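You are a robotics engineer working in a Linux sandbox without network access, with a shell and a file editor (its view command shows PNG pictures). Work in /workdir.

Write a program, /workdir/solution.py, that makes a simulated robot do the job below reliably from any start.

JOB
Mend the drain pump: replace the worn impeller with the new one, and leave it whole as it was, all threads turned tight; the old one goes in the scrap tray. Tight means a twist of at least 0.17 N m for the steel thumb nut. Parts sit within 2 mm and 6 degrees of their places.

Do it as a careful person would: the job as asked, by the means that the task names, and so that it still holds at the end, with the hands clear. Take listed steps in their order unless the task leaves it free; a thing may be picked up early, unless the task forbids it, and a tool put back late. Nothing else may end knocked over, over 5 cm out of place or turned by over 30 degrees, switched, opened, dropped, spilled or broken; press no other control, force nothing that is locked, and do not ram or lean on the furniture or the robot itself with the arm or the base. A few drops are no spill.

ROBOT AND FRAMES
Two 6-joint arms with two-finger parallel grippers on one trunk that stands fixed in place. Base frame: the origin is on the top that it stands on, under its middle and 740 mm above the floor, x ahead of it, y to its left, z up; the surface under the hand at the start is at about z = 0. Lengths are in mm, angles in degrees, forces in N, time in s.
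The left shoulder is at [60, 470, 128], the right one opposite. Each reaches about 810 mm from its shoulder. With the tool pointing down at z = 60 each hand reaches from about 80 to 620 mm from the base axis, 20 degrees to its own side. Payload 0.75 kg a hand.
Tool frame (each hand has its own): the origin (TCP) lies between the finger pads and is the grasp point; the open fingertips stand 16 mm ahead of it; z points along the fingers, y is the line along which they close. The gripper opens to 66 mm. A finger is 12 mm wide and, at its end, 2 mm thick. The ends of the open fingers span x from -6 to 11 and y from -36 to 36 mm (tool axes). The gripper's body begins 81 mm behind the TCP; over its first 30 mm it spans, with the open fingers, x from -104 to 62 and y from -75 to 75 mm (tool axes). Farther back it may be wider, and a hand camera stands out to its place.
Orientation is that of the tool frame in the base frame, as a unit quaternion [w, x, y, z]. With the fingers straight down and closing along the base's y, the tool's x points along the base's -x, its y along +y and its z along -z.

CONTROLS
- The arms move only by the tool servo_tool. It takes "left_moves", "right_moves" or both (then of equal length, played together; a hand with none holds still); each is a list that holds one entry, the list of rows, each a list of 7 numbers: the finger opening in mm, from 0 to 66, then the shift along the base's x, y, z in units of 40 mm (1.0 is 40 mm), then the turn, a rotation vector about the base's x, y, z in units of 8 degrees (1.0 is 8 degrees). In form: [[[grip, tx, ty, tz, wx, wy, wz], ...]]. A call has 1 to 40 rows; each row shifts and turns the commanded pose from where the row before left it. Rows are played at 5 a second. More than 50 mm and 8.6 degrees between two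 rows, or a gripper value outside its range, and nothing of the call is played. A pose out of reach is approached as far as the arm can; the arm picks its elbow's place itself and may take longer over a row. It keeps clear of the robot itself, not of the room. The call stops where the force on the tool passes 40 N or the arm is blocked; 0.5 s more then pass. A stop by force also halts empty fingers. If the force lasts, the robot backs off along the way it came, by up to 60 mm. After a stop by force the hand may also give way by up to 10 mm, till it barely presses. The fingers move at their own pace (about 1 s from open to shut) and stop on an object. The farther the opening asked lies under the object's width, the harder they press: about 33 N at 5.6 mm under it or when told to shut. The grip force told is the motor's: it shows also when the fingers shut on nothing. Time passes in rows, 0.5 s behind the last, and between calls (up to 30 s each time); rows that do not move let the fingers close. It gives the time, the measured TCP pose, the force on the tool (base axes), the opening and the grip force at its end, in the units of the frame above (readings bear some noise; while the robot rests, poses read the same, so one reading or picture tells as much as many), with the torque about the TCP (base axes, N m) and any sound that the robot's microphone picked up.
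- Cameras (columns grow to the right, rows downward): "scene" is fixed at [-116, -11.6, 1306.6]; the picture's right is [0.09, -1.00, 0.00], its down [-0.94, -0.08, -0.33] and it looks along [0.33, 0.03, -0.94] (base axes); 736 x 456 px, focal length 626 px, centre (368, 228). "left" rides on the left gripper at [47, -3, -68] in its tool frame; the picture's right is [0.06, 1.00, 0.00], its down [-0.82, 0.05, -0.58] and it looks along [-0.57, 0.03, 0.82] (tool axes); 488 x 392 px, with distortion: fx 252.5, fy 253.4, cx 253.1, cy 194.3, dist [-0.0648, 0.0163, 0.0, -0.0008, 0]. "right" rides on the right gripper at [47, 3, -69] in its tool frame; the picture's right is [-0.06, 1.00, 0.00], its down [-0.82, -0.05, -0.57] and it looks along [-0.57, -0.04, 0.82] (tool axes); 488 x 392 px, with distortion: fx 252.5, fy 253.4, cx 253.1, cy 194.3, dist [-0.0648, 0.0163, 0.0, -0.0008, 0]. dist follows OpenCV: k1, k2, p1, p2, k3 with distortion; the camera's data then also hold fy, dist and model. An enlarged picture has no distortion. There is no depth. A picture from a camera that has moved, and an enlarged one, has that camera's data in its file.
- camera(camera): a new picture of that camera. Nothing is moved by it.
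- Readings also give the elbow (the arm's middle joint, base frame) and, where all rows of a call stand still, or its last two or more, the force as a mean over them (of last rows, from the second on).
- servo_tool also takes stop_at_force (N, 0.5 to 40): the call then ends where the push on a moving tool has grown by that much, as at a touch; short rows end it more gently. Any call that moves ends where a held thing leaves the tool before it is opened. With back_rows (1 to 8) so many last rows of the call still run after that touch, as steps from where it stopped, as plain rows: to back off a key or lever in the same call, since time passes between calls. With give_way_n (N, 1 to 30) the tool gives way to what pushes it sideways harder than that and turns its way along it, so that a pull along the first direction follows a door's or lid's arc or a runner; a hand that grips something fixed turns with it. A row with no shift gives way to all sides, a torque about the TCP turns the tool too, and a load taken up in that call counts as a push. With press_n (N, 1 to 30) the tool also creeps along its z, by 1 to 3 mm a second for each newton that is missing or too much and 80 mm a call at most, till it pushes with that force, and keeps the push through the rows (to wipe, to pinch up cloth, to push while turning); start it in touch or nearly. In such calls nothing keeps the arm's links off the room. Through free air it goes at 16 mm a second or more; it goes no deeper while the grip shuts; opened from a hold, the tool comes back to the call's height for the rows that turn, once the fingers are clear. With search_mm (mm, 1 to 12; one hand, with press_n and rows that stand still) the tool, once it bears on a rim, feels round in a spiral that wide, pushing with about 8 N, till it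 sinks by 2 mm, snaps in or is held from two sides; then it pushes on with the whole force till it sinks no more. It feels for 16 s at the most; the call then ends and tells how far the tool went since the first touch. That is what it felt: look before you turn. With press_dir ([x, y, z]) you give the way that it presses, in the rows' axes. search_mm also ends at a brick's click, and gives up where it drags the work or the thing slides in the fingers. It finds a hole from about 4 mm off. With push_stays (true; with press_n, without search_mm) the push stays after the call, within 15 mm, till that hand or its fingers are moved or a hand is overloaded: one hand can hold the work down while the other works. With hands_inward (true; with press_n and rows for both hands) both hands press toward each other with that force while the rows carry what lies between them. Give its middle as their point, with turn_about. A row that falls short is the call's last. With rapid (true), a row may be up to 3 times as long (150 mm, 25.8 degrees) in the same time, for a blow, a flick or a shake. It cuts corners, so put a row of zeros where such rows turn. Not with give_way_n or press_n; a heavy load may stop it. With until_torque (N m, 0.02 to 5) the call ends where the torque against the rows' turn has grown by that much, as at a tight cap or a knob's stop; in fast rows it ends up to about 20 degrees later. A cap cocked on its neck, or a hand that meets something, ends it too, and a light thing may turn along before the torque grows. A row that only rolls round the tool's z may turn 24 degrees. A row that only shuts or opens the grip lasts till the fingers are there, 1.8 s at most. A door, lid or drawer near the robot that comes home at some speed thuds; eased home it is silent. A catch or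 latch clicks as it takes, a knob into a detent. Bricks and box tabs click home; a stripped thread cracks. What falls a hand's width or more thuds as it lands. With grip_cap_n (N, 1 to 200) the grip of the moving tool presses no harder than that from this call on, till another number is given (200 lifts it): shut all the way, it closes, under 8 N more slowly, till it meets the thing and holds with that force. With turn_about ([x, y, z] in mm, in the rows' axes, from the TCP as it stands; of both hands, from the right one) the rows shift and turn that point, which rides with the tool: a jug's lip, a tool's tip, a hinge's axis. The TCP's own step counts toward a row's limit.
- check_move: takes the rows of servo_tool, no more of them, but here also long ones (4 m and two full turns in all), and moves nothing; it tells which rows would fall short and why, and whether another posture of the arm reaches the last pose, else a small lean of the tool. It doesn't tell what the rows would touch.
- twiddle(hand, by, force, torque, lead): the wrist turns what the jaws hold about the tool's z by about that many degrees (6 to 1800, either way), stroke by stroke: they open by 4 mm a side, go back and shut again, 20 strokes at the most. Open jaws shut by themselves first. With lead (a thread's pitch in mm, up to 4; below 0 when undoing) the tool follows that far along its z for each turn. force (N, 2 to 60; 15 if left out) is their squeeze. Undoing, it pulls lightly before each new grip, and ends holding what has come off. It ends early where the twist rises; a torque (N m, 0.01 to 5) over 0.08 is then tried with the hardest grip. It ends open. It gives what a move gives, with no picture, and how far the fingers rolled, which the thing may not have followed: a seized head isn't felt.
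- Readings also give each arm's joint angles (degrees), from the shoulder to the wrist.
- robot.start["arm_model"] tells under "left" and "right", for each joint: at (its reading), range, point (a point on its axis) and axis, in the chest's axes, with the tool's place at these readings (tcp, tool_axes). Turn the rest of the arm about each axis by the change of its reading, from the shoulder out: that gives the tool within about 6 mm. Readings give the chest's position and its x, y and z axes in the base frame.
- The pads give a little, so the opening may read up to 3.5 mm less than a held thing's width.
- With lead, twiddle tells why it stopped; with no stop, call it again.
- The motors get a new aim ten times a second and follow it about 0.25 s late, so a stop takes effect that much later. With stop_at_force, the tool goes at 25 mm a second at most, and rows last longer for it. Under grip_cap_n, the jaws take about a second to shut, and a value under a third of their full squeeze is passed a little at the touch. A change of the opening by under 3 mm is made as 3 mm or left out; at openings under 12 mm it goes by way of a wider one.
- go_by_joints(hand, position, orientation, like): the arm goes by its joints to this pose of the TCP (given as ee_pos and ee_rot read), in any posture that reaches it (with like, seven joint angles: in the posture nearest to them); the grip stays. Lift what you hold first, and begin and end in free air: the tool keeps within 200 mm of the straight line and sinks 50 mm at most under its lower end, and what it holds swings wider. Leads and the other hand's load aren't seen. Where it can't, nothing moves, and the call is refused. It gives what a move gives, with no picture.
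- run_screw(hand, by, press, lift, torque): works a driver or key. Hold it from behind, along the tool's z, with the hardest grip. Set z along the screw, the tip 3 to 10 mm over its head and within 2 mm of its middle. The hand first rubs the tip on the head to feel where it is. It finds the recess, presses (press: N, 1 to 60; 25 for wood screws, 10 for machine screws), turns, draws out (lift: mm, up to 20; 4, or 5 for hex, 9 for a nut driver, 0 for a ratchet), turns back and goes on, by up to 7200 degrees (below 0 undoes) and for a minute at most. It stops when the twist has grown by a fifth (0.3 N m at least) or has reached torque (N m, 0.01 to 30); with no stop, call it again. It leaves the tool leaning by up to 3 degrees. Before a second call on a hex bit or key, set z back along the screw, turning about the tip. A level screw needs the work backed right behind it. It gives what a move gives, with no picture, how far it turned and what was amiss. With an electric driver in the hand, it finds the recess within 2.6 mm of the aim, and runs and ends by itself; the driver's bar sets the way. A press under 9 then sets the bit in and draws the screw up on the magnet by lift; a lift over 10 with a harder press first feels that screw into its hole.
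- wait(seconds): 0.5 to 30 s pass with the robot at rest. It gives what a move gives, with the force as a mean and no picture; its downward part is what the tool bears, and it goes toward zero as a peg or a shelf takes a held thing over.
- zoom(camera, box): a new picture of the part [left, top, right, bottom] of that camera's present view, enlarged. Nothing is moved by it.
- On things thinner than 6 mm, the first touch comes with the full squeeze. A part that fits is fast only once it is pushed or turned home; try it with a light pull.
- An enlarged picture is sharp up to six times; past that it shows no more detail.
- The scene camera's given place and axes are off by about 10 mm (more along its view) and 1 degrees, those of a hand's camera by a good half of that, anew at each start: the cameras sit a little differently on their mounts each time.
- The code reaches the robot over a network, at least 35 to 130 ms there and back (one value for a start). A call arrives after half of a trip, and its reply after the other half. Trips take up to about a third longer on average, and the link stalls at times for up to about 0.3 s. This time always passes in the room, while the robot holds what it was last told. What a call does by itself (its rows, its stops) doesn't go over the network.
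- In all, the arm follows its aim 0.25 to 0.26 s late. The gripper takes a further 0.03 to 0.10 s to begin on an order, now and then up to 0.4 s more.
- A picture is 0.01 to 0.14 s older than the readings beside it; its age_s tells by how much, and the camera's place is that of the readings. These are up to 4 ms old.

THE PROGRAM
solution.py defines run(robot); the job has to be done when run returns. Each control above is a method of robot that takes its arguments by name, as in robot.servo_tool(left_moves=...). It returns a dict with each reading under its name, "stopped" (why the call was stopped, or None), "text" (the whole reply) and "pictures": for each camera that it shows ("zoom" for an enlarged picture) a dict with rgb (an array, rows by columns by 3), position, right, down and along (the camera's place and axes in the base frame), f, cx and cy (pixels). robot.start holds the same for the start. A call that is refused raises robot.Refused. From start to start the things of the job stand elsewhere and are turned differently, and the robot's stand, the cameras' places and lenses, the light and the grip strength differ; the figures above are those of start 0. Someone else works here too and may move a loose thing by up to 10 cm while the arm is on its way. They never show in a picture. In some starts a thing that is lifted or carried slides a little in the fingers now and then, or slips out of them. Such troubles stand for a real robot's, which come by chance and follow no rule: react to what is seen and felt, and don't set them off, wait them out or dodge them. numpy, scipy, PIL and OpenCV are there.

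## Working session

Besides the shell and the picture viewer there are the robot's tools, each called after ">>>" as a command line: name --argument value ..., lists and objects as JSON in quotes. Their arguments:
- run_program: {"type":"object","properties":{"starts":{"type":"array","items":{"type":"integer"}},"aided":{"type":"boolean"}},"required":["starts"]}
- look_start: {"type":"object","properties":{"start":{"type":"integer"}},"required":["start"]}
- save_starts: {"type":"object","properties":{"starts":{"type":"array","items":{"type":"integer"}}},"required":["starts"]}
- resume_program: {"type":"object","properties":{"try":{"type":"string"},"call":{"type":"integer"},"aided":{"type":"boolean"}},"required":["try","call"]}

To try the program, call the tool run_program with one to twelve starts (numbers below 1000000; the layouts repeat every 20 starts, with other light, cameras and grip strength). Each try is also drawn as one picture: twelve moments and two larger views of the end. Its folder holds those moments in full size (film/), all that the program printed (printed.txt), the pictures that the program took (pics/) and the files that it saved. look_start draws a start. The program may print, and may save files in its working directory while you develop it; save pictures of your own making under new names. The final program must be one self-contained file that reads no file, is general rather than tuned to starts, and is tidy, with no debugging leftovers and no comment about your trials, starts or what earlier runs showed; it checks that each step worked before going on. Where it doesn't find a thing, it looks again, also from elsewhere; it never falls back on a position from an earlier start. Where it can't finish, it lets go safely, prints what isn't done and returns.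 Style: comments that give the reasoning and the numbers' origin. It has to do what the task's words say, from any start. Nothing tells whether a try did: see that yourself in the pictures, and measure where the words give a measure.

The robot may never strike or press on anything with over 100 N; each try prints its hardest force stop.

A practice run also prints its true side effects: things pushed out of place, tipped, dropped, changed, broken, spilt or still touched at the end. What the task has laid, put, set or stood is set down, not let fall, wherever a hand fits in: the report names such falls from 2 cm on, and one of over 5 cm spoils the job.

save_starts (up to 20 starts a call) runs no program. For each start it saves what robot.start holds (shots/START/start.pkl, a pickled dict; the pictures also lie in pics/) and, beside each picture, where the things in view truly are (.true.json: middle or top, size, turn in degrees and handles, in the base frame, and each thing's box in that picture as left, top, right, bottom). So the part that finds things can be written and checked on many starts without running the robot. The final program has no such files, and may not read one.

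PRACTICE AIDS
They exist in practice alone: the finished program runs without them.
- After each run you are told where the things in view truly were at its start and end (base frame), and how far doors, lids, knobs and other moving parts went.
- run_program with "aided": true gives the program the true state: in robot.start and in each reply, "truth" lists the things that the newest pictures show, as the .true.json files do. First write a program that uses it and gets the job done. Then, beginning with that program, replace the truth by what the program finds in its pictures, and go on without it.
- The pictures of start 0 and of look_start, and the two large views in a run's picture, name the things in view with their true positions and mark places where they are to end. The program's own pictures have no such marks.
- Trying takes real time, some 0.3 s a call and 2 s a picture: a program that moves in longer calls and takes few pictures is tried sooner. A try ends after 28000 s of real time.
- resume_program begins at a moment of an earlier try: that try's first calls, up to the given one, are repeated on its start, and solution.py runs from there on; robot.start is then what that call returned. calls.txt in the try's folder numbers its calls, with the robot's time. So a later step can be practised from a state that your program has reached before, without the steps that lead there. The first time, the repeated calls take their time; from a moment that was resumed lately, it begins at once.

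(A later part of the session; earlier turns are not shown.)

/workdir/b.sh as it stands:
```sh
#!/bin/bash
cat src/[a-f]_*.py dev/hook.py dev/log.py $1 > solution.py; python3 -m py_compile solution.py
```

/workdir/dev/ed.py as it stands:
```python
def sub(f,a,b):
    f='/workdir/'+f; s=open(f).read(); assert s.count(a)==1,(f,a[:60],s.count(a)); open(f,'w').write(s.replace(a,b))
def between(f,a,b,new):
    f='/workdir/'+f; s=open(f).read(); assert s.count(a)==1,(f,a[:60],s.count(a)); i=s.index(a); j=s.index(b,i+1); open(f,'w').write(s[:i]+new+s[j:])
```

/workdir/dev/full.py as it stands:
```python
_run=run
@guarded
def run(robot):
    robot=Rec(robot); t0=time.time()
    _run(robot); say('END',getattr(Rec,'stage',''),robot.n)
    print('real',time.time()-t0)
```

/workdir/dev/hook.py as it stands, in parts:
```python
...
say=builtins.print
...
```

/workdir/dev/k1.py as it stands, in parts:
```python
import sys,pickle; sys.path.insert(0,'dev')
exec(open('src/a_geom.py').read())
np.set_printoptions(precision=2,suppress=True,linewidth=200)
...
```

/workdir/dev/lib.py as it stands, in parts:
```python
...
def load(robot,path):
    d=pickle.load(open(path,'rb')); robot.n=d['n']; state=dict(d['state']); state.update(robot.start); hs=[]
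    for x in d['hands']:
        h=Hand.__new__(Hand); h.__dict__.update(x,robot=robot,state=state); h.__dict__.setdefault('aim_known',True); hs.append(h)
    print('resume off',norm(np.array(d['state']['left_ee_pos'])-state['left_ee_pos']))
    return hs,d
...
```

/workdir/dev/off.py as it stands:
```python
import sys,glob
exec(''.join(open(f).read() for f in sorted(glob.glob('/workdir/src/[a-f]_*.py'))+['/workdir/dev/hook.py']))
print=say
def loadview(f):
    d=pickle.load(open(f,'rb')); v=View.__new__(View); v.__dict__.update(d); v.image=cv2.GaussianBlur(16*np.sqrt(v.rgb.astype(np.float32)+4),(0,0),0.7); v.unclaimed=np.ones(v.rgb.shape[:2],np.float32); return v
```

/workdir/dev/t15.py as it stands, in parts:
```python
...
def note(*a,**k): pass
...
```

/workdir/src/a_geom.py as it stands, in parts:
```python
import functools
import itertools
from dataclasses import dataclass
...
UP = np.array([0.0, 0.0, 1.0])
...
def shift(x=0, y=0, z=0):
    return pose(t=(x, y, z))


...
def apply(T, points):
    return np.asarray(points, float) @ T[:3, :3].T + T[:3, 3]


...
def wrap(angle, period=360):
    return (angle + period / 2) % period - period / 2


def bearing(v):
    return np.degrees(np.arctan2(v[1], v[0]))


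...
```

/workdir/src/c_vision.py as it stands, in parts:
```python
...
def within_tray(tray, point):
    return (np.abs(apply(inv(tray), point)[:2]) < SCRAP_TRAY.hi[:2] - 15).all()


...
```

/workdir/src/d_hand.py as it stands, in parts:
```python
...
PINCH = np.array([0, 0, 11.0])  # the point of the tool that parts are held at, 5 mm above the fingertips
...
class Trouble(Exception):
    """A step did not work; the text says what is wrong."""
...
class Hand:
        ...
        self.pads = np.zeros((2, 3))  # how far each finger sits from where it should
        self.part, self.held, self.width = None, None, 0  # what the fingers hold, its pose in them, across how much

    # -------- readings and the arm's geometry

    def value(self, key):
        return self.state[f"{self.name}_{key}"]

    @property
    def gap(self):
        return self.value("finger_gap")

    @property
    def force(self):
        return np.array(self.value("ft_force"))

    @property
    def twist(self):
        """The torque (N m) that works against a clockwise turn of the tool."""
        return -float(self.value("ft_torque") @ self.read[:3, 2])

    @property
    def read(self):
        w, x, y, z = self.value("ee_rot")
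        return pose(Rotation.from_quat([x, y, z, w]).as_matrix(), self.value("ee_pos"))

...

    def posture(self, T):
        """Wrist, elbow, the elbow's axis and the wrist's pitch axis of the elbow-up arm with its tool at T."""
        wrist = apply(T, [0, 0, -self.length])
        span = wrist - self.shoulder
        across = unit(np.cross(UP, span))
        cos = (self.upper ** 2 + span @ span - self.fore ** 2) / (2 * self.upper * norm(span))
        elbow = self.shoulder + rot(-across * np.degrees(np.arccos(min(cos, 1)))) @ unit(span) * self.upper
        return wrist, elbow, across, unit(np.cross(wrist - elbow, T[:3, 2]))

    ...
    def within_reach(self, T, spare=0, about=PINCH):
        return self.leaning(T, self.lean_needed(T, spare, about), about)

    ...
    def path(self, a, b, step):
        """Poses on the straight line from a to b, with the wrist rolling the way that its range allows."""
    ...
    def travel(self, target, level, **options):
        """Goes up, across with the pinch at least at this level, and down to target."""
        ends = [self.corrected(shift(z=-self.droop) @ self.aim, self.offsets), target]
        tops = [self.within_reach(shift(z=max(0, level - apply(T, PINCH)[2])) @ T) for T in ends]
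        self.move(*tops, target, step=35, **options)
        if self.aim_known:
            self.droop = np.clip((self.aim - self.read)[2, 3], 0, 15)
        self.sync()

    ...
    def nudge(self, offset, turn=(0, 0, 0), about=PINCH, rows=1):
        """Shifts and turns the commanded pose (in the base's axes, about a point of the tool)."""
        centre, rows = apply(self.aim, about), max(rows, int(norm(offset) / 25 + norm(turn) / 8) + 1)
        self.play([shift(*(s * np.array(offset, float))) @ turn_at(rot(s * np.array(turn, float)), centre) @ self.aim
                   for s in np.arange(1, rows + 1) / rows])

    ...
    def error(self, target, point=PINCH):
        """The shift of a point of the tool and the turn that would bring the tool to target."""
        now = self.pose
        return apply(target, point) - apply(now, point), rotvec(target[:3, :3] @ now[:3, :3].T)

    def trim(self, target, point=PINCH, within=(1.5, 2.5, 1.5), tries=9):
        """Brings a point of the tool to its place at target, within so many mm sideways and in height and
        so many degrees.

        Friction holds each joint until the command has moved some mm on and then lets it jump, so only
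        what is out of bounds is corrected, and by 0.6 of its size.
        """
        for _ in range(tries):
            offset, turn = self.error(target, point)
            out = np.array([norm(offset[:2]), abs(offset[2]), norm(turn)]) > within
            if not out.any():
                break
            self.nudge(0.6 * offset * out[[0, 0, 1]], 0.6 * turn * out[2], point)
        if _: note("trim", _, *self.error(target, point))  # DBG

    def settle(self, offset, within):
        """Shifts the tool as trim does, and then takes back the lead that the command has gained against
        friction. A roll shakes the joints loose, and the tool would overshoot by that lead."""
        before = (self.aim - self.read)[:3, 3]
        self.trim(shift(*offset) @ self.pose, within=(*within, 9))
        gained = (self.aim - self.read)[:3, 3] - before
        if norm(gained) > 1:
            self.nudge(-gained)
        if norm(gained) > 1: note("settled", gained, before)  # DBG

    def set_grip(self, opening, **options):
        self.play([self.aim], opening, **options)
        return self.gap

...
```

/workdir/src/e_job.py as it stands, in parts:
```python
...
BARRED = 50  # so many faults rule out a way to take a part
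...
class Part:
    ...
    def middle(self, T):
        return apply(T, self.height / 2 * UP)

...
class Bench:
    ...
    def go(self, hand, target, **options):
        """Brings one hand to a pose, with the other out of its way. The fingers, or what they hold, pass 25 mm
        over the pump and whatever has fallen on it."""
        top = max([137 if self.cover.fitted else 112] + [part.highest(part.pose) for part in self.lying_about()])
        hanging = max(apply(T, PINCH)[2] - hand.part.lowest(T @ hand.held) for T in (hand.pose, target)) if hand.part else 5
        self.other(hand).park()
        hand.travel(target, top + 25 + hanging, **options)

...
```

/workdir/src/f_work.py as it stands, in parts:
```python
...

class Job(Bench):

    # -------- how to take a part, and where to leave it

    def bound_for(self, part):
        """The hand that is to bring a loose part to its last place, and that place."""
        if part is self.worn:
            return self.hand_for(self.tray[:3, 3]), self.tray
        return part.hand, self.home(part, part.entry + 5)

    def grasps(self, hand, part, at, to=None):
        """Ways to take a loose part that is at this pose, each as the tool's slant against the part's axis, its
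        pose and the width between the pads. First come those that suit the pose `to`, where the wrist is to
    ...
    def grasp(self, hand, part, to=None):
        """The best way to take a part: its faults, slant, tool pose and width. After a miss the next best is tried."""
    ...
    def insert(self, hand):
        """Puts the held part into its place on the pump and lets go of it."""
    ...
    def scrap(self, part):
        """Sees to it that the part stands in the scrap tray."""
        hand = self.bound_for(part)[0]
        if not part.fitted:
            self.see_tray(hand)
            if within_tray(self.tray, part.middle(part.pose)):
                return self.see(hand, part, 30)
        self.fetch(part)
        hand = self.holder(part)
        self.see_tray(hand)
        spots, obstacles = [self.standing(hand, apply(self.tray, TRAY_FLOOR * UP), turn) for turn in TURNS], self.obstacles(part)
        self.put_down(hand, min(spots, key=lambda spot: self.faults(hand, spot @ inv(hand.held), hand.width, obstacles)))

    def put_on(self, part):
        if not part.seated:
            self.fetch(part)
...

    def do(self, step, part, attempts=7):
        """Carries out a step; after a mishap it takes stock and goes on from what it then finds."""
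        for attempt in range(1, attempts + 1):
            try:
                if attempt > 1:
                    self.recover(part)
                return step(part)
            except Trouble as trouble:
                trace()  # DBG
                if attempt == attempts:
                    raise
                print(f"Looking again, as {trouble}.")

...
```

>>> run_program --starts '[55,75,47,57,44,115]' --aided true

```text
start 55: the program ran to its end; ended at 1146 s after 873 calls; force stops 0; side effects: none; picture: runs/044_start55/film.png
truly, at the start (base frame, mm): pump motor middle [402.0, -40.0, 56.0], turned -118.0 degrees; new impeller middle [308.0, 298.0, 18.0], turned -98.0 degrees; lint strainer middle [399.0, -38.0, 95.0], turned -118.0 degrees; pump cover middle [399.0, -38.0, 113.0], turned -118.0 degrees; steel thumb nut middle [427.0, 15.0, 103.0], turned -118.0 degrees; steel thumb nut middle [371.0, -91.0, 103.0], turned -118.0 degrees; scrap tray top [367.0, -261.0, 4.0], turned -59.0 degrees; scrap tray middle [367.0, -261.0, 18.0], turned -59.0 degrees; pump leaflet middle [608.0, 30.0, 133.0], turned -89.0 degrees; pump parts tray middle [307.0, 359.0, 8.0], turned -98.0 degrees
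truly, at the end (base frame, mm): pump motor middle [408.0, -47.0, 56.0], turned -124.0 degrees; new impeller middle [405.0, -45.0, 82.0], turned -166.0 degrees; lint strainer middle [405.0, -45.0, 95.0], turned -123.0 degrees; pump cover middle [405.0, -45.0, 113.0], turned 55.0 degrees; steel thumb nut middle [439.0, 4.0, 103.0], turned 180.0 degrees; steel thumb nut middle [371.0, -95.0, 103.0], turned -23.0 degrees; worn impeller middle [365.0, -260.0, 18.0], turned -36.0 degrees; scrap tray top [367.0, -261.0, 4.0], turned -59.0 degrees; pump parts tray middle [307.0, 359.0, 8.0], turned -98.0 degrees; scrap tray middle [367.0, -261.0, 18.0], turned -59.0 degrees
MISHAP 98 left hand is stopped: stopped in row 14 (left hand): held thing left tool; comma
MISHAP 131 fingers miss a thumb nut  set_aside>unscrew>take_hold
MISHAP 165 left hand is stopped: stopped in row 5 (left hand): held thing left tool; comma
MISHAP 404 worn impeller has left fingers  scrap>fetch>take>pull>spin_to>spin>spin>play
MISHAP 481 new impeller is not where it was  put_on>fetch>take>reach_for>see
The pump is mended.
END (11, 'scrap', 'worn impeller') 873

start 75: the program ran to its end; ended at 1031 s after 779 calls; force stops 0; side effects: none; picture: runs/044_start75/film.png
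truly, at the start (base frame, mm): pump motor middle [402.0, -40.0, 56.0], turned -118.0 degrees; new impeller middle [308.0, 298.0, 18.0], turned -98.0 degrees; lint strainer middle [399.0, -38.0, 95.0], turned -118.0 degrees; pump cover middle [399.0, -38.0, 113.0], turned -118.0 degrees; steel thumb nut middle [427.0, 15.0, 103.0], turned -118.0 degrees; steel thumb nut middle [371.0, -91.0, 103.0], turned -118.0 degrees; scrap tray top [367.0, -261.0, 4.0], turned -59.0 degrees; scrap tray middle [367.0, -261.0, 18.0], turned -59.0 degrees; pump leaflet middle [608.0, 30.0, 133.0], turned -89.0 degrees; pump parts tray middle [307.0, 359.0, 8.0], turned -98.0 degrees
truly, at the end (base frame, mm): pump motor middle [401.0, -38.0, 56.0], turned -118.0 degrees; lint strainer middle [398.0, -36.0, 95.0], turned -118.0 degrees; pump cover middle [398.0, -37.0, 113.0], turned 62.0 degrees; steel thumb nut middle [426.0, 17.0, 103.0], turned 13.0 degrees; steel thumb nut middle [370.0, -89.0, 103.0], turned -90.0 degrees; worn impeller middle [368.0, -261.0, 18.0], turned -134.0 degrees; scrap tray top [367.0, -261.0, 4.0], turned -59.0 degrees; pump parts tray middle [307.0, 359.0, 8.0], turned -98.0 degrees; scrap tray middle [367.0, -261.0, 18.0], turned -59.0 degrees
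MISHAP 345 new impeller is not where it was  put_on>fetch>take>reach_for>see
MISHAP 513 fingers miss a thumb nut  screw_on>run_down>take_hold
The pump is mended.
END (11, 'scrap', 'worn impeller') 779

start 47: the program ran to its end; ended at 858 s after 638 calls; force stops 0; side effects: none; picture: runs/044_start47/film.png
truly, at the start (base frame, mm): pump motor middle [379.0, -63.0, 56.0], turned -45.0 degrees; new impeller middle [348.0, 277.0, 18.0], turned -98.0 degrees; lint strainer middle [376.0, -65.0, 95.0], turned -45.0 degrees; pump cover middle [376.0, -65.0, 113.0], turned -45.0 degrees; steel thumb nut middle [334.0, -23.0, 103.0], turned -45.0 degrees; steel thumb nut middle [419.0, -107.0, 103.0], turned -45.0 degrees; scrap tray top [417.0, -267.0, 4.0], turned -100.0 degrees; scrap tray middle [417.0, -267.0, 18.0], turned -100.0 degrees; pump leaflet middle [627.0, 4.0, 133.0], turned -90.0 degrees; pump parts tray middle [346.0, 337.0, 8.0], turned -98.0 degrees
truly, at the end (base frame, mm): pump motor middle [371.0, -66.0, 56.0], turned -42.0 degrees; new impeller middle [369.0, -68.0, 82.0], turned -162.0 degrees; lint strainer middle [368.0, -69.0, 95.0], turned -42.0 degrees; pump cover middle [368.0, -69.0, 113.0], turned -42.0 degrees; steel thumb nut middle [324.0, -28.0, 103.0], turned 51.0 degrees; steel thumb nut middle [413.0, -108.0, 103.0], turned 70.0 degrees; worn impeller middle [411.0, -265.0, 18.0], turned -66.0 degrees; scrap tray top [417.0, -267.0, 4.0], turned -100.0 degrees; pump parts tray middle [346.0, 337.0, 8.0], turned -98.0 degrees; scrap tray middle [417.0, -267.0, 18.0], turned -100.0 degrees
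The pump is mended.
END (11, 'scrap', 'worn impeller') 638

start 57: the program ran to its end; ended at 1001 s after 707 calls; force stops 0; side effects: none; picture: runs/044_start57/film.png
truly, at the start (base frame, mm): pump motor middle [375.0, 42.0, 56.0], turned -79.0 degrees; new impeller middle [310.0, 300.0, 18.0], turned -96.0 degrees; lint strainer middle [371.0, 42.0, 95.0], turned -79.0 degrees; pump cover middle [371.0, 42.0, 113.0], turned -79.0 degrees; steel thumb nut middle [360.0, 100.0, 103.0], turned -79.0 degrees; steel thumb nut middle [383.0, -17.0, 103.0], turned -79.0 degrees; scrap tray top [331.0, -180.0, 4.0], turned -99.0 degrees; scrap tray middle [331.0, -180.0, 18.0], turned -99.0 degrees; pump parts tray middle [306.0, 360.0, 8.0], turned -96.0 degrees; pump leaflet middle [601.0, 17.0, 133.0], turned -85.0 degrees
truly, at the end (base frame, mm): pump motor middle [377.0, 44.0, 56.0], turned -77.0 degrees; lint strainer middle [373.0, 43.0, 95.0], turned -77.0 degrees; pump cover middle [373.0, 43.0, 113.0], turned 103.0 degrees; steel thumb nut middle [360.0, 101.0, 103.0], turned 32.0 degrees; steel thumb nut middle [387.0, -16.0, 103.0], turned -22.0 degrees; worn impeller middle [330.0, -181.0, 18.0], turned -121.0 degrees; scrap tray top [331.0, -180.0, 4.0], turned -99.0 degrees; pump parts tray middle [306.0, 360.0, 8.0], turned -96.0 degrees; scrap tray middle [331.0, -180.0, 18.0], turned -99.0 degrees
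MISHAP 578 fingers miss a thumb nut  screw_on>run_down>take_hold
The pump is mended.
END (11, 'scrap', 'worn impeller') 707

start 44: the program ran to its end; ended at 996 s after 748 calls; force stops 0; side effects: none; picture: runs/044_start44/film.png
truly, at the start (base frame, mm): pump motor middle [338.0, -33.0, 56.0], turned -42.0 degrees; new impeller middle [345.0, 230.0, 18.0], turned -70.0 degrees; lint strainer middle [336.0, -35.0, 95.0], turned -42.0 degrees; pump cover middle [336.0, -35.0, 113.0], turned -42.0 degrees; steel thumb nut middle [291.0, 5.0, 103.0], turned -42.0 degrees; steel thumb nut middle [381.0, -75.0, 103.0], turned -42.0 degrees; scrap tray top [373.0, -282.0, 4.0], turned -75.0 degrees; scrap tray middle [373.0, -282.0, 18.0], turned -75.0 degrees; pump parts tray middle [315.0, 283.0, 8.0], turned -70.0 degrees; pump leaflet middle [612.0, -52.0, 133.0], turned -89.0 degrees
truly, at the end (base frame, mm): pump motor middle [324.0, -50.0, 56.0], turned -41.0 degrees; lint strainer middle [322.0, -53.0, 95.0], turned -42.0 degrees; pump cover middle [321.0, -53.0, 113.0], turned -41.0 degrees; steel thumb nut middle [277.0, -14.0, 103.0], turned 53.0 degrees; steel thumb nut middle [368.0, -92.0, 103.0], turned 66.0 degrees; worn impeller middle [374.0, -285.0, 18.0], turned -68.0 degrees; scrap tray top [373.0, -282.0, 4.0], turned -75.0 degrees; scrap tray middle [373.0, -282.0, 18.0], turned -75.0 degrees; pump parts tray middle [315.0, 283.0, 8.0], turned -70.0 degrees
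MISHAP 388 cover is not where it was  put_on>fetch>take>reach_for>see
The pump is mended.
END (11, 'scrap', 'worn impeller') 748

start 115: the program ran to its end; ended at 1119 s after 866 calls; force stops 0; side effects: none; picture: runs/044_start115/film.png
truly, at the start (base frame, mm): pump motor middle [402.0, -40.0, 56.0], turned -118.0 degrees; new impeller middle [308.0, 299.0, 18.0], turned -98.0 degrees; lint strainer middle [399.0, -38.0, 95.0], turned -118.0 degrees; pump cover middle [399.0, -38.0, 113.0], turned -118.0 degrees; steel thumb nut middle [427.0, 15.0, 103.0], turned -118.0 degrees; steel thumb nut middle [371.0, -91.0, 103.0], turned -118.0 degrees; scrap tray top [367.0, -261.0, 4.0], turned -58.0 degrees; scrap tray middle [367.0, -261.0, 18.0], turned -58.0 degrees; pump leaflet middle [608.0, 31.0, 133.0], turned -89.0 degrees; pump parts tray middle [307.0, 359.0, 8.0], turned -98.0 degrees
truly, at the end (base frame, mm): pump motor middle [400.0, -46.0, 56.0], turned -124.0 degrees; new impeller middle [397.0, -44.0, 82.0], turned -169.0 degrees; lint strainer middle [397.0, -44.0, 95.0], turned -121.0 degrees; pump cover middle [396.0, -44.0, 113.0], turned 56.0 degrees; steel thumb nut middle [431.0, 6.0, 103.0], turned -97.0 degrees; steel thumb nut middle [364.0, -94.0, 103.0], turned 137.0 degrees; worn impeller middle [375.0, -266.0, 18.0], turned -134.0 degrees; scrap tray top [367.0, -261.0, 4.0], turned -58.0 degrees; pump parts tray middle [307.0, 359.0, 8.0], turned -98.0 degrees; scrap tray middle [367.0, -261.0, 18.0], turned -58.0 degrees
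MISHAP 71 left hand is stopped: stopped in row 7 (left hand): held thing left tool; comman
MISHAP 113 left hand is stopped: stopped in row 6 (left hand): held thing left tool; comma
MISHAP 159 left hand is stopped: stopped in row 6 (left hand): held thing left tool; comma
MISHAP 200 fingers miss a thumb nut  set_aside>unscrew>take_hold
The pump is mended.
END (11, 'scrap', 'worn impeller') 866
```

```bash
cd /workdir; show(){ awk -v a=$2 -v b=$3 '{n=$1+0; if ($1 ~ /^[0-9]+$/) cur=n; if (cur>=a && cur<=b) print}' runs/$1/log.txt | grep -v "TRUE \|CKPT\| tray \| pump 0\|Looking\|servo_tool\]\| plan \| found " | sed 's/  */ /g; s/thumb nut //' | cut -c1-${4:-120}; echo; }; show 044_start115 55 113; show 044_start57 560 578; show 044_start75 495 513
```

```text
55 93 reached 5.9
64 100 trim 8 [ 0.34 1.55 -5.49] [-0.04 -0.2 -0. ]
68 104 trim 3 [1.61 0.01 0.76] [-0.37 -0.36 0.34]
69 105 settled [ 1.8 -1.3 3.21] [ 0.38 -2.07 19.82]
71 TRUTH pump motor [ 402. -40. 56. -118. 0.] -> [ 407. -43. 56. -122. 0.]
MISHAP 71 the left hand is stopped: stopped in row 7 (left hand): the held thing left the tool; the commanded pose is no
87 135 fitted 0.9 [-0.44 0.15 0.75] 0.27
87 135 grasp left 0 0 23 -0.0 9.0
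91 139 trim 1 [ 0.2 -0.89 -3.51] [-1.2 -1.04 -0.39]
93 140 reached 7.4
102 147 trim 8 [ 1.29 -1.04 2.19] [-0.84 -0.68 0.11]
105 155 turn -330 22.9 -0.03 [-2.7 4.6 0.3]
108 158 fitted 0.92 [-0.22 0.22 1.26] 0.46
110 162 trim 1 [-0.05 0.9 2.39] [-0.4 -0.11 0.05]
111 162 settled [ 0.1 -0.8 5.41] [ 0.14 0.02 12.05]
113 TRUTH pump motor [ 407. -43. 56. -122. 0.] -> [ 411. -48. 56. -125. 0.]
MISHAP 113 the left hand is stopped: stopped in row 6 (left hand): the held thing left the tool; the commanded pose is n

563 807 trim 1 [0.17 0.91 3.8 ] [ 1.09 -0.51 0.2 ]
565 808 reached -0.5
566 809 trim 1 [0.81 0.8 2.26] [ 0.5 -0.31 0.12]
569 812 trim 2 [ 0.9 1.37 -0.66] [ 0.05 -0.1 -0.06]
570 813 settled [ 0.9 1.4 -0.64] [-0.23 1.34 18.43]
572 814 fitted 0.97 [0.13 0.12 5.79] 0.22
576 819 trim 3 [ 1.5 -1.43 -1.23] [-0.88 0.79 -0.62]
577 820 settled [ 0.2 -2.12 -9.87] [ 1.87 1.24 19.53]
MISHAP 578 the fingers miss a do>screw_on>run_down>take_hold

496 684 trim 2 [ 0.58 1.03 -4.41] [-0.82 -0.61 0.27]
498 685 reached 1.8
503 689 trim 5 [-1.24 0.63 1.98] [-0.26 -0.49 0.05]
506 692 trim 2 [ 0.6 -0.91 -1.74] [-0.05 -0.1 0.1 ]
507 693 settled [ 0.6 -0.9 -0.56] [ 3.56 -0.5 11.57]
509 693 fitted 0.91 [-0.37 -0.13 5.92] 0.77
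511 697 trim 1 [-0.51 -2.26 -1.54] [ 0.44 0.4 -0.69]
512 697 settled [-0.69 -0.98 -4.4 ] [ 4.26 -2.4 15.97]
MISHAP 513 the fingers miss a do>screw_on>run_down>take_hold
```

```bash
cd /workdir && cat > dev/t16.py <<'EOF'
exec(open('/workdir/dev/off.py').read())
# hand relative to the nut at each gauge, and the pump's motion until the next picture
for pat in sys.argv[1:]:
  rows=[]
  for d in sorted(sum((glob.glob('/workdir/runs/'+p) for p in pat.split(',')),[])):
    ck=pickle.load(open(d+'/ck_0.pkl','rb')); prev=None
    for f in sorted(glob.glob(d+'/v/*_fitted.pkl')):
        v=pickle.load(open(f,'rb')); k=int(os.path.basename(f)[:4])
        if not 33<v['gap']<36.5: prev=None; continue
        Tn,Tp=v['poses'][:2]
        h=min(ck['hands'],key=lambda h:abs(wrap(bearing(-v['read'][:3,0])-bearing(v['read'][:3,3]-h['shoulder']))))
        T=v['pose']@inv(h['mount']); e=apply(T,PINCH)-apply(Tn,11*UP)
        cur=(k,norm(e[:2]),e[2],Tn[:3,3],norm((Tn[:3,3]-h['shoulder'])[:2]))
        if prev and k-prev[0]<30 and norm((prev[3]-cur[3])[:2])<40 and abs(e[2])<20: rows.append((cur[1],cur[2],norm((prev[3]-cur[3])[:2]),cur[4]))
        prev=cur
  A=np.array(rows); print(pat)
  for lo,hi in ((0,500),(500,560),(560,700)):
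    m=(A[:,3]>lo)&(A[:,3]<=hi)
    if m.any(): print('  dist',lo,hi,'n',m.sum(),'pump move %.2f'%A[m,2].mean(),'z mean %.1f sd %.1f min %.1f'%(A[m,1].mean(),A[m,1].std(),A[m,1].min()),'lat %.1f max %.1f'%(A[m,0].mean(),A[m,0].max()))
EOF
python3 dev/t16.py '042_start[57]5,042_start[45]7,042_start44,040_start115' '044_start*'; grep -h settled runs/044*/log.txt | python3 -c "
import sys,re,numpy as np
A=np.array([np.concatenate([np.array(x.split(),float) for x in re.findall(r'\[(.*?)\]',l)]) for l in sys.stdin]); print(len(A))
for s in (1,-1):
    m=s*A[:,2]>2; print(s,m.sum(),'before',np.percentile(A[m,5],[10,50,90]).round(1),'after',np.percentile(A[m,5]+A[m,2],[10,50,90]).round(1))"
```

```text
042_start[57]5,042_start[45]7,042_start44,040_start115
  dist 0 500 n 63 pump move 0.78 z mean -0.7 sd 3.8 min -12.7 lat 1.5 max 3.7
  dist 500 560 n 57 pump move 1.09 z mean 1.0 sd 1.9 min -5.1 lat 1.8 max 6.0
  dist 560 700 n 44 pump move 1.65 z mean -0.2 sd 5.2 min -14.9 lat 2.3 max 18.5
044_start*
  dist 0 500 n 71 pump move 0.88 z mean 0.8 sd 2.6 min -8.7 lat 1.9 max 5.4
  dist 500 560 n 55 pump move 0.85 z mean 1.2 sd 2.5 min -5.4 lat 1.5 max 4.2
  dist 560 700 n 42 pump move 1.01 z mean 0.1 sd 3.5 min -8.9 lat 1.7 max 3.9
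114
1 35 before [ 8.7 12.8 17.3] after [13.5 18.2 22.1]
-1 22 before [ 9.7 13.8 21.5] after [ 4.5  9.9 18.1]
```

View /workdir/runs/040_start115/film.png

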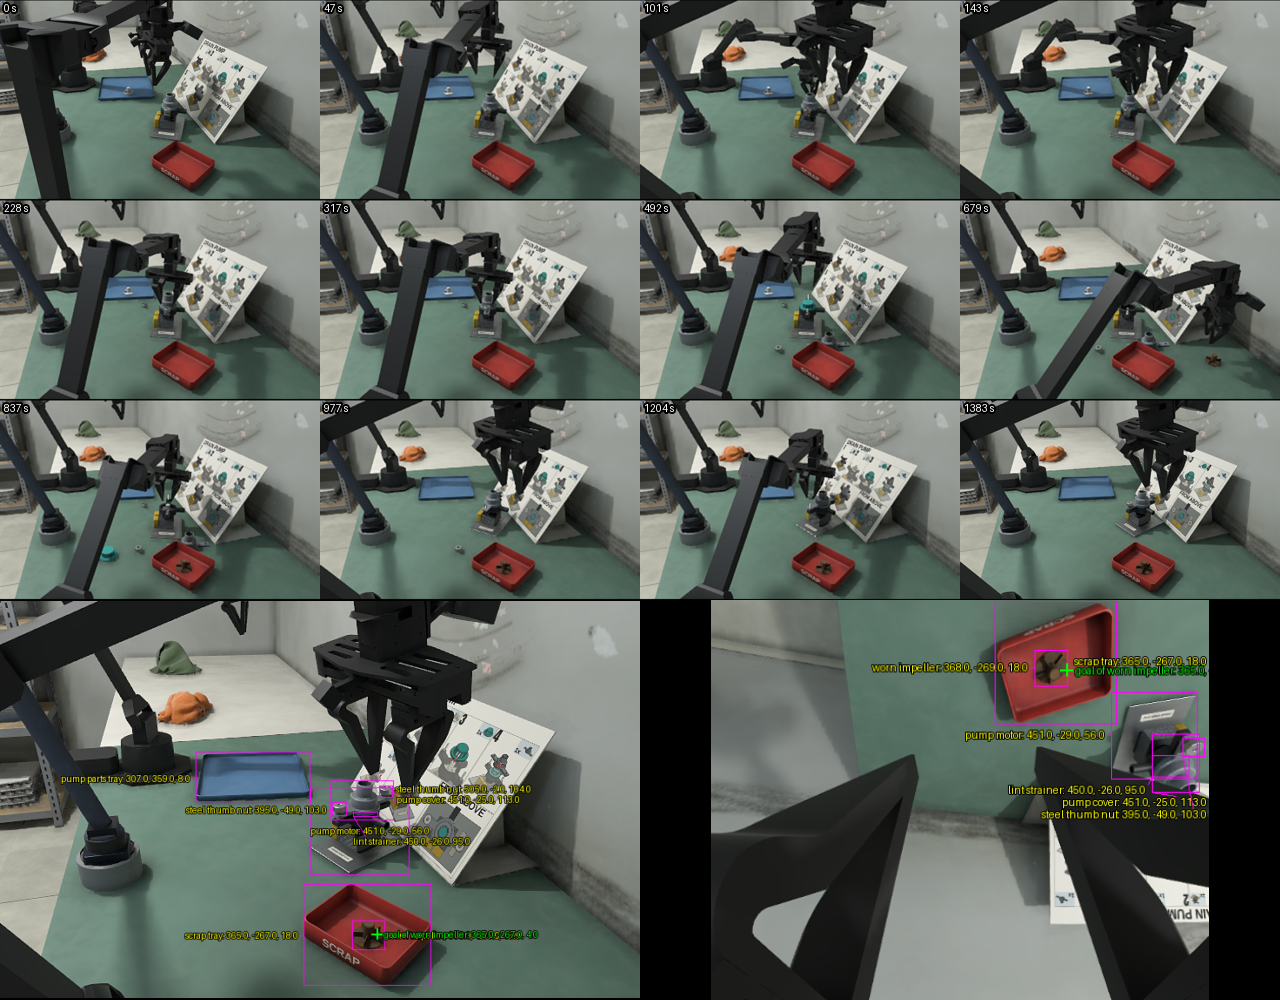

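```bash
cd /workdir && python3 - <<'EOF'
import sys; sys.path.insert(0,'dev')
from ed import *
between('src/d_hand.py','    def settle(','    def set_grip(','''    def settle(self, offset, within):
        """Shifts the tool as trim does, and then takes back half of the lead that the command has gained against
        friction. A roll shakes the joints loose, and at full stretch the tool would overshoot by up to 10 mm."""
        before = (self.aim - self.read)[:3, 3]
        self.trim(shift(*offset) @ self.pose, within=(*within, 9))
        gained = (self.aim - self.read)[:3, 3] - before
        if norm(gained) > 2:
            note("settled", gained, before)  # DBG
            self.nudge(-0.5 * gained)

''')
sub('src/f_work.py','attempts=7','attempts=10')
sub('src/f_work.py','''        """Sees to it that the part stands in the scrap tray."""''','''        """Sees to it that the part is in the scrap tray. If it has only fallen into it, it is taken up again and
        set down, provided that the hand fits in."""''')
sub('src/f_work.py','''            if within_tray(self.tray, part.middle(part.pose)):
''','''            if within_tray(self.tray, part.middle(part.pose)) and (self.scrapped or self.grasp(hand, part)[0] > 2):
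''')
sub('src/f_work.py','''hand.width, obstacles)))

    def put_on''','''hand.width, obstacles)))
        self.scrapped = True

    def put_on''')
sub('src/f_work.py','''class Job(Bench):

''','''class Job(Bench):
    """The handling of the parts, and the steps that are made of it."""
    scrapped = False  # whether the worn impeller has been set down in its tray

''')
EOF
cat > dev/d3.py <<'EOF'
_put=Job.put_down
def put_down(self,hand,spot):
    if hand.part is self.worn and within_tray(self.tray,spot[:3,3]) and not hasattr(self,'inj'):
        self.inj=1; self.go(hand,hand.within_reach(shift(z=90)@spot@inv(hand.held))); part,hand.part=hand.part,None
        hand.set_grip(40); hand.set_grip(0); hand.part=part
        self.scrapped=bool(self.pump[0,3]<330); say('dropped over tray; re-pick',not self.scrapped)
        raise Trouble('inj')
    return _put(self,hand,spot)
Job.put_down=put_down
_steps=Job.steps
Job.steps=lambda s:_steps(s)[:6]
EOF
./b.sh "dev/d3.py dev/full.py"
```

```text
(no output)
```

>>> run_program --starts '[41,42,55,44]' --aided true

```text
start 41: the program ran to its end; ended at 466 s after 309 calls; force stops 0; side effects: worn impeller was dropped, not set down; picture: runs/045_start41/film.png
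truly, at the start (base frame, mm): pump motor middle [185.0, -84.0, 56.0], turned -98.0 degrees; new impeller middle [310.0, 265.0, 18.0], turned -90.0 degrees; pump cover middle [182.0, -84.0, 113.0], turned -98.0 degrees; steel thumb nut middle [190.0, -25.0, 103.0], turned -98.0 degrees; steel thumb nut middle [174.0, -143.0, 103.0], turned -98.0 degrees; scrap tray top [298.0, -265.0, 4.0], turned -94.0 degrees; scrap tray middle [298.0, -265.0, 18.0], turned -94.0 degrees; pump parts tray middle [300.0, 325.0, 8.0], turned -90.0 degrees; pump leaflet middle [530.0, -114.0, 133.0], turned -84.0 degrees
truly, at the end (base frame, mm): pump motor middle [185.0, -86.0, 56.0], turned -98.0 degrees; new impeller middle [310.0, 265.0, 18.0], turned -90.0 degrees; lint strainer middle [206.0, 65.0, 13.0], turned -95.0 degrees; pump cover middle [330.0, 15.0, 24.0], turned -64.0 degrees; steel thumb nut middle [348.0, -130.0, 9.0], turned 28.0 degrees; steel thumb nut middle [364.0, -400.0, 9.0], turned -51.0 degrees; worn impeller middle [301.0, -268.0, 18.0], turned -131.0 degrees; scrap tray top [298.0, -265.0, 4.0], turned -94.0 degrees; pump parts tray middle [300.0, 325.0, 8.0], turned -90.0 degrees; scrap tray middle [298.0, -265.0, 18.0], turned -94.0 degrees
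dropped over tray; re-pick False
MISHAP 281 inj  scrap>put_down
The pump is mended.
END (11, 'scrap', 'worn impeller') 309

start 42: the program ran to its end; ended at 586 s after 412 calls; force stops 0; side effects: none; picture: runs/045_start42/film.png
truly, at the start (base frame, mm): pump motor middle [370.0, 9.0, 56.0], turned -125.0 degrees; new impeller middle [357.0, 299.0, 18.0], turned -83.0 degrees; lint strainer middle [367.0, 11.0, 95.0], turned -125.0 degrees; pump cover middle [367.0, 11.0, 113.0], turned -125.0 degrees; steel thumb nut middle [402.0, 60.0, 103.0], turned -125.0 degrees; steel thumb nut middle [333.0, -38.0, 103.0], turned -125.0 degrees; scrap tray top [418.0, -198.0, 4.0], turned -92.0 degrees; scrap tray middle [418.0, -198.0, 18.0], turned -92.0 degrees; pump parts tray middle [339.0, 358.0, 8.0], turned -83.0 degrees; pump leaflet middle [605.0, 37.0, 133.0], turned -91.0 degrees
truly, at the end (base frame, mm): pump motor middle [369.0, 11.0, 56.0], turned -123.0 degrees; new impeller middle [357.0, 299.0, 18.0], turned -83.0 degrees; lint strainer middle [545.0, 346.0, 13.0], turned -59.0 degrees; pump cover middle [399.0, 172.0, 24.0], turned -176.0 degrees; steel thumb nut middle [226.0, 130.0, 9.0], turned -106.0 degrees; steel thumb nut middle [284.0, -144.0, 9.0], turned 0.0 degrees; worn impeller middle [418.0, -194.0, 18.0], turned -88.0 degrees; scrap tray top [418.0, -198.0, 4.0], turned -92.0 degrees; pump parts tray middle [339.0, 358.0, 8.0], turned -83.0 degrees; scrap tray middle [418.0, -198.0, 18.0], turned -92.0 degrees
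MISHAP 119 thumb nut has left fingers  set_aside>take>pull>rise>withdraw>play
dropped over tray; re-pick True
MISHAP 359 inj  scrap>put_down
The pump is mended.
END (11, 'scrap', 'worn impeller') 412

start 55: the program ran to its end; ended at 688 s after 506 calls; force stops 0; side effects: none; picture: runs/045_start55/film.png
truly, at the start (base frame, mm): pump motor middle [402.0, -40.0, 56.0], turned -118.0 degrees; new impeller middle [308.0, 298.0, 18.0], turned -98.0 degrees; lint strainer middle [399.0, -38.0, 95.0], turned -118.0 degrees; pump cover middle [399.0, -38.0, 113.0], turned -118.0 degrees; steel thumb nut middle [427.0, 15.0, 103.0], turned -118.0 degrees; steel thumb nut middle [371.0, -91.0, 103.0], turned -118.0 degrees; scrap tray top [367.0, -261.0, 4.0], turned -59.0 degrees; scrap tray middle [367.0, -261.0, 18.0], turned -59.0 degrees; pump leaflet middle [608.0, 30.0, 133.0], turned -89.0 degrees; pump parts tray middle [307.0, 359.0, 8.0], turned -98.0 degrees
truly, at the end (base frame, mm): pump motor middle [405.0, -35.0, 56.0], turned -118.0 degrees; new impeller middle [308.0, 298.0, 18.0], turned -98.0 degrees; lint strainer middle [178.0, -149.0, 13.0], turned -100.0 degrees; pump cover middle [527.0, -293.0, 24.0], turned 100.0 degrees; steel thumb nut middle [294.0, 110.0, 9.0], turned 149.0 degrees; steel thumb nut middle [274.0, -166.0, 9.0], turned 35.0 degrees; worn impeller middle [367.0, -264.0, 18.0], turned 179.0 degrees; scrap tray top [367.0, -261.0, 4.0], turned -59.0 degrees; pump parts tray middle [307.0, 359.0, 8.0], turned -98.0 degrees; scrap tray middle [367.0, -261.0, 18.0], turned -59.0 degrees
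MISHAP 82 left hand is stopped: stopped in row 13 (left hand): held thing left tool; comma
MISHAP 133 fingers miss a thumb nut  set_aside>unscrew>take_hold
MISHAP 222 thumb nut does not come off  set_aside>take>pull
dropped over tray; re-pick True
MISHAP 459 inj  scrap>put_down
The pump is mended.
END (11, 'scrap', 'worn impeller') 506

start 44: the program ran to its end; ended at 461 s after 312 calls; force stops 0; side effects: worn impeller was dropped, not set down; picture: runs/045_start44/film.png
truly, at the start (base frame, mm): pump motor middle [338.0, -33.0, 56.0], turned -42.0 degrees; new impeller middle [345.0, 230.0, 18.0], turned -70.0 degrees; lint strainer middle [336.0, -35.0, 95.0], turned -42.0 degrees; pump cover middle [336.0, -35.0, 113.0], turned -42.0 degrees; steel thumb nut middle [291.0, 5.0, 103.0], turned -42.0 degrees; steel thumb nut middle [381.0, -75.0, 103.0], turned -42.0 degrees; scrap tray top [373.0, -282.0, 4.0], turned -75.0 degrees; scrap tray middle [373.0, -282.0, 18.0], turned -75.0 degrees; pump parts tray middle [315.0, 283.0, 8.0], turned -70.0 degrees; pump leaflet middle [612.0, -52.0, 133.0], turned -89.0 degrees
truly, at the end (base frame, mm): pump motor middle [333.0, -36.0, 56.0], turned -40.0 degrees; new impeller middle [345.0, 230.0, 18.0], turned -70.0 degrees; lint strainer middle [195.0, 59.0, 13.0], turned -21.0 degrees; pump cover middle [514.0, -371.0, 24.0], turned -130.0 degrees; steel thumb nut middle [240.0, -196.0, 9.0], turned 57.0 degrees; steel thumb nut middle [178.0, -148.0, 9.0], turned 101.0 degrees; worn impeller middle [372.0, -284.0, 18.0], turned -58.0 degrees; scrap tray top [373.0, -282.0, 4.0], turned -75.0 degrees; scrap tray middle [373.0, -282.0, 18.0], turned -75.0 degrees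; pump parts tray middle [315.0, 283.0, 8.0], turned -70.0 degrees
dropped over tray; re-pick False
MISHAP 284 inj  scrap>put_down
The pump is mended.
END (11, 'scrap', 'worn impeller') 312
```

```bash
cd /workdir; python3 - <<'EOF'
import sys; sys.path.insert(0,'dev')
from ed import *
sub('src/f_work.py','''            if within_tray(self.tray, part.middle(part.pose)) and (self.scrapped or self.grasp(hand, part)[0] > 2):
''','''            to_stay = self.scrapped or part.misses > 3 or self.grasp(hand, part)[0] >= BARRED
            if to_stay and within_tray(self.tray, part.middle(part.pose)):
''')
EOF
cat > dev/show.sh <<'EOF'
#!/bin/bash
awk -v a=$2 -v b=$3 '{n=$1+0; if ($1 ~ /^[0-9]+$/) cur=n; if (cur>=a && cur<=b) print}' runs/$1/log.txt | grep -v "TRUE \|CKPT\| tray \| pump 0\|Looking\|servo_tool\]\| plan \| found " | sed 's/  */ /g; s/thumb nut //' | cut -c1-${4:-120}
EOF
chmod +x dev/show.sh; dev/show.sh 045_start55 50 225 100
```

```text
54 94 trim 2 [1.08 1.41 0.17] [-1.32 -1.08 -0.18]
56 95 reached 7.1
62 100 trim 6 [-1.08 -0.15 1.25] [-0.15 -0.36 0.25]
69 107 trim 6 [ 0.42 -1.57 0.7 ] [0.06 0.23 0.32]
69 107 settled [-0.88 -1.69 -0.82] [ 3.25 -0.16 23.13]
72 112 turn -330 22.3 -0.06 [-4.6 7.4 -6. ]
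75 115 fitted 0.95 [-0.16 0.19 0.86] 0.28
79 120 trim 3 [-2.27 2.61 -0.86] [0.45 0.34 0.3 ]
79 120 settled [-1.6 1.8 -4.4] [ 2.64 -0.36 16.92]
MISHAP 82 the left hand is stopped: stopped in row 13 (left hand): the held thing left the tool; the
98 154 fitted 0.93 [-0.06 0.04 1.3 ] 0.12
98 154 grasp left 0 0 23 0.0 8.0
103 158 trim 2 [-0.81 -0.15 -0.97] [-1.22 -1.02 -0.44]
105 160 reached 4.5
107 161 trim 2 [ 1.36 -0.38 0.8 ] [-0.76 -0.71 0.04]
110 TRUTH pump motor [ 402. -40. 56. -118. 0.] -> [ 406. -39. 56. -120. 0.]
110 169 turn -330 23.2 -0.02 [ 1.7 -1.3 2.9]
113 173 fitted 0.92 [-0.19 0.16 2.28] 0.25
115 176 trim 1 [0.32 2.3 1.42] [-0.12 0.05 0.28]
115 176 settled [0.1 0.8 3.06] [-1.26 -2.06 15.69]
118 182 turn -330 22.9 -0.03 [ 3.4 -2.5 2.1]
121 185 fitted 0.91 [-0.14 0.01 3.38] 0.13
131 195 trim 8 [ 0.02 -0.11 -10.25] [-0.23 -0.17 0.89]
131 195 settled [ 4.69 0.82 -2.28] [-1.49 -1.11 14.92]
MISHAP 133 the fingers miss a do>set_aside>unscrew>take_hold
148 227 fitted 0.95 [-0.12 -0.07 3.34] 0.08
148 227 grasp left 0 0 23 -0.0 8.0
153 232 trim 2 [-0.76 0.74 1.95] [-1.34 -0.95 -0.15]
155 233 reached -0.9
159 236 trim 4 [-0.45 0.84 -0.8 ] [-0.17 -0.21 0.41]
162 240 trim 2 [ 1.27 -1.82 2.18] [-0.02 0.02 0.58]
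162 240 settled [ 0.2 -0.6 1.98] [ 1.1 -0.92 21.64]
165 246 turn -330 22.9 -0.03 [-2.5 2.1 -5.8]
168 250 fitted 0.89 [-0.19 0.08 4.31] 0.17
172 254 trim 3 [ 0.05 -1.23 1.94] [-0.78 -0.47 0.46]
172 254 settled [ 0.66 -1.59 7.73] [-1.48 -0.56 16.23]
175 TRUTH pump motor [ 406. -39. 56. -120. 0.] -> [ 407. -35. 56. -118. 0.]
175 WALK left -330 [-1.07 4.49 2.26] spare 6 5 [50.0, 45.4, 0.0, 40.7, 2.4, 85.5, -165.1] [49.8, 45.
175 260 turn -330 22.9 -0.08 [ 0.6 -0.6 -1.3]
178 264 fitted 0.9 [-0.17 0.05 5.23] 0.13
182 268 trim 3 [ 0.04 -0.44 0.49] [-0.52 -0.43 0.32]
182 268 settled [ 0.74 -0.76 4.51] [-2.33 -1.51 17.1 ]
185 275 turn -330 22.9 -0.07 [ 2.8 -3.3 -1.7]
188 278 fitted 0.91 [-0.2 0. 6.21] 0.15
198 287 trim 8 [-0.03 0.99 5.24] [-0.15 -0.06 0.21]
198 287 settled [0.42 1.09 2.76] [-2.64 -0.43 15.06]
201 293 turn -330 22.9 -0.02 [ 3.7 -3.3 1.8]
204 296 trim 2 [ 1.73 -1.79 2.03] [-0.35 -0.32 0.06]
204 296 settled [ 1.7 -1.7 2.97] [-2.71 -0.53 18.53]
207 299 fitted 0.9 [0.06 0.07 5.91] 0.03
208 301 grasp left 0 0 23 0.0 7.0
212 305 trim 1 [-1.35 -0.15 4.08] [-1.1 -0.98 -0.13]
214 306 reached 0.8
217 308 trim 3 [-1.2 0.31 1.1 ] [-0.09 -0.05 0.1 ]
218 310 gripped -0.1
219 TRUTH pump motor [ 407. -35. 56. -118. 0.] -> [ 403. -32. 59. -115. 2.]
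219 311 lift 12.09 [ -7.5 7.4 -14.2]
220 TRUTH pump motor [ 403. -32. 59. -115. 2.] -> [ 407. -32. 56. -117. 0.]
MISHAP 222 the does not come off do>set_aside>take>pull
```

```bash
cd /workdir && python3 - <<'EOF'
import sys; sys.path.insert(0,'dev')
from ed import *
between('src/d_hand.py','    def trim(','    def set_grip(','''    def trim(self, target, point=PINCH, within=(1.5, 2.5, 1.5)):
        """Brings a point of the tool to its place at target, within so many mm sideways and in height and
        so many degrees.

        Friction holds each joint until the command has moved up to 15 mm on and then lets it jump, so only
        what is out of bounds is corrected, and by 0.6 of its size. A longer lead means that something is in the way.
        """
        before = self.lead
        for _ in range(16):
            offset, turn = self.error(target, point)
            out = np.array([norm(offset[:2]), abs(offset[2]), norm(turn)]) > within
            if not out.any() or norm(self.lead - before) > 18:
                break
            self.nudge(0.6 * offset * out[[0, 0, 1]], 0.6 * turn * out[2], point)
        if _: note("trim", _, *self.error(target, point))  # DBG

    def settle(self, offset, within):
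        """Shifts the tool as trim does, and then takes back half of the lead that the command has gained against
        friction. A roll shakes the joints loose, and at full stretch the tool would overshoot by up to 10 mm."""
        before = self.lead
        self.trim(shift(*offset) @ self.pose, within=(*within, 9))
        if norm(self.lead - before) > 2:
            note("settled", self.lead - before, before)  # DBG
            self.nudge(0.5 * (before - self.lead))

''')
sub('src/d_hand.py','''    def posture(self, T):''','''    @property
    def lead(self):
        """How far the command lies beyond the reading."""
        return (self.aim - self.read)[:3, 3]

    def posture(self, T):''')
sub('src/d_hand.py','np.clip((self.aim - self.read)[2, 3], 0, 15)','np.clip(self.lead[2], 0, 15)')
sub('src/a_geom.py','import functools\n','''"""Mends the drain pump: thumb nuts, cover and strainer come off, the worn impeller goes into the scrap tray,
and the new one, the strainer, the cover and the nuts go on.

The arms' readings are some mm and degrees off, and the parts fit to half a mm. So each hand first learns its own
errors from pictures of the pump, and then looks before every grasp and fit, laying the edges of a model of the
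thing over its camera's picture. A step that goes wrong raises Trouble; the program then empties its hands, looks
anew at the pump, the table and the part, and takes the step up again from what it finds.
"""
import functools
''')
EOF
cat > final.sh <<'EOF'
#!/bin/bash
python3 - <<'PY'
import glob,re
parts=[open(f).read().strip('\n') for f in sorted(glob.glob('/workdir/src/[a-f]_*.py'))]
s='\n\n\n'.join(parts)+'\n'
s=''.join(l for l in s.splitlines(True) if not l.rstrip().endswith('# DBG'))
open('/workdir/solution.py','w').write(s)
PY
python3 -m py_compile /workdir/solution.py
EOF
chmod +x final.sh; ./final.sh; awk 'length>120{print FILENAME":"FNR": "$0}' solution.py; python3 - <<'EOF'
import ast,re,collections
s=open('/workdir/solution.py').read(); t=ast.parse(s)
names=collections.Counter([n.id for n in ast.walk(t) if isinstance(n,ast.Name) and isinstance(n.ctx,ast.Load)]+[n.attr for n in ast.walk(t) if isinstance(n,ast.Attribute) and isinstance(n.ctx,ast.Load)])
defs=[n.name for n in ast.walk(t) if isinstance(n,(ast.FunctionDef,ast.ClassDef))]+[n.id for n in ast.walk(t) if isinstance(n,ast.Name) and isinstance(n.ctx,ast.Store)]+[n.attr for n in ast.walk(t) if isinstance(n,ast.Attribute) and isinstance(n.ctx,ast.Store)]
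print('unused',sorted({d for d in defs if not names[d]}))
for f in ast.walk(t):
    if isinstance(f,ast.FunctionDef):
        st={n.id for n in ast.walk(f) if isinstance(n,ast.Name) and isinstance(n.ctx,ast.Store)}|{a.arg for a in f.args.args}; ld={n.id for n in ast.walk(f) if isinstance(n,ast.Name) and isinstance(n.ctx,ast.Load)}
        if st-ld-{'_','self'}: print(f.name,st-ld-{'_','self'})
print(len(s.splitlines()),'lines', re.findall(r'note\(|trace\(|stage\(|DBG',s))
EOF
grep -n "view.read\|view.gap\|\.given\b" solution.py | wc -l
```

```text
solution.py:554:               [x + 2.3 + 0.34 * back, 8.2 + 0.18 * back - x, gap / 2 + 1.6 + 0.48 * back - np.abs(y), back + 3 - margin])
solution.py:1026:         inside = apply(T, np.vstack([solid.middle + 0.7 * (skeleton([solid], 4) - solid.middle) for solid in self.solids]))
solution.py:1030:         return len(rgb) > 5 and all(lo < np.median(rgb[:, k] / rgb[:, 0]) < hi for k, (lo, hi) in enumerate(self.colour, 1))
solution.py:1076:         return [(self.pump_solids(without), self.pump), *((part.solids, part.pose) for part in self.lying_about(without))]
solution.py:1101:         return (((within_hand(apply(inv(T), obstacles), min(66, width + 17)) / 4) ** 2).sum() + self.table.near_leaflet(body, 25).sum()
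solution.py:1109:         hanging = max(apply(T, PINCH)[2] - hand.part.lowest(T @ hand.held) for T in (hand.pose, target)) if hand.part else 5
solution.py:1191:         for hand, _ in itertools.product(sorted(self.hands, key=lambda hand: hand.distance(self.pump[:3, 3])), range(2)):
solution.py:1248:         if score < (0.55 if part.solids is IMPELLER else 0.72) or not part.shows_its_colour(view, self.home(part) @ T, others):
solution.py:1303:         places = [other.middle(self.place(other)) for other in self.parts if other is not part and self.place(other) is not None]
solution.py:1311:             poses = [part.resting(rot_z(yaw) @ rot([tip, 0, 0]), point) for yaw in range(0, 360, 20 if tip % 180 else 360)]
solution.py:1448:             cost = np.abs(norm(points - self.pump[:3, 3], axis=1) - 180) + 200 * (self.other(hand).distance(points) < 620)
solution.py:1469:             for (taker, to), margin in itertools.product((self.bound_for(part), (hand, None)), (50, 25, 8) if tip else (25, 8)):
solution.py:1645:         ready = self.goal(hand, height) if part.ears else self.standing(hand, self.home(part, height)[:3, 3]) @ inv(hand.held)
solution.py:1805:         spots, obstacles = [self.standing(hand, apply(self.tray, TRAY_FLOOR * UP), turn) for turn in TURNS], self.obstacles(part)
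solution.py:1806:         self.put_down(hand, min(spots, key=lambda spot: self.faults(hand, spot @ inv(hand.held), hand.width, obstacles)))
unused ['_', '__init__', '__post_init__', 'run']
reach_for {'slant'}
1902 lines []
8
```

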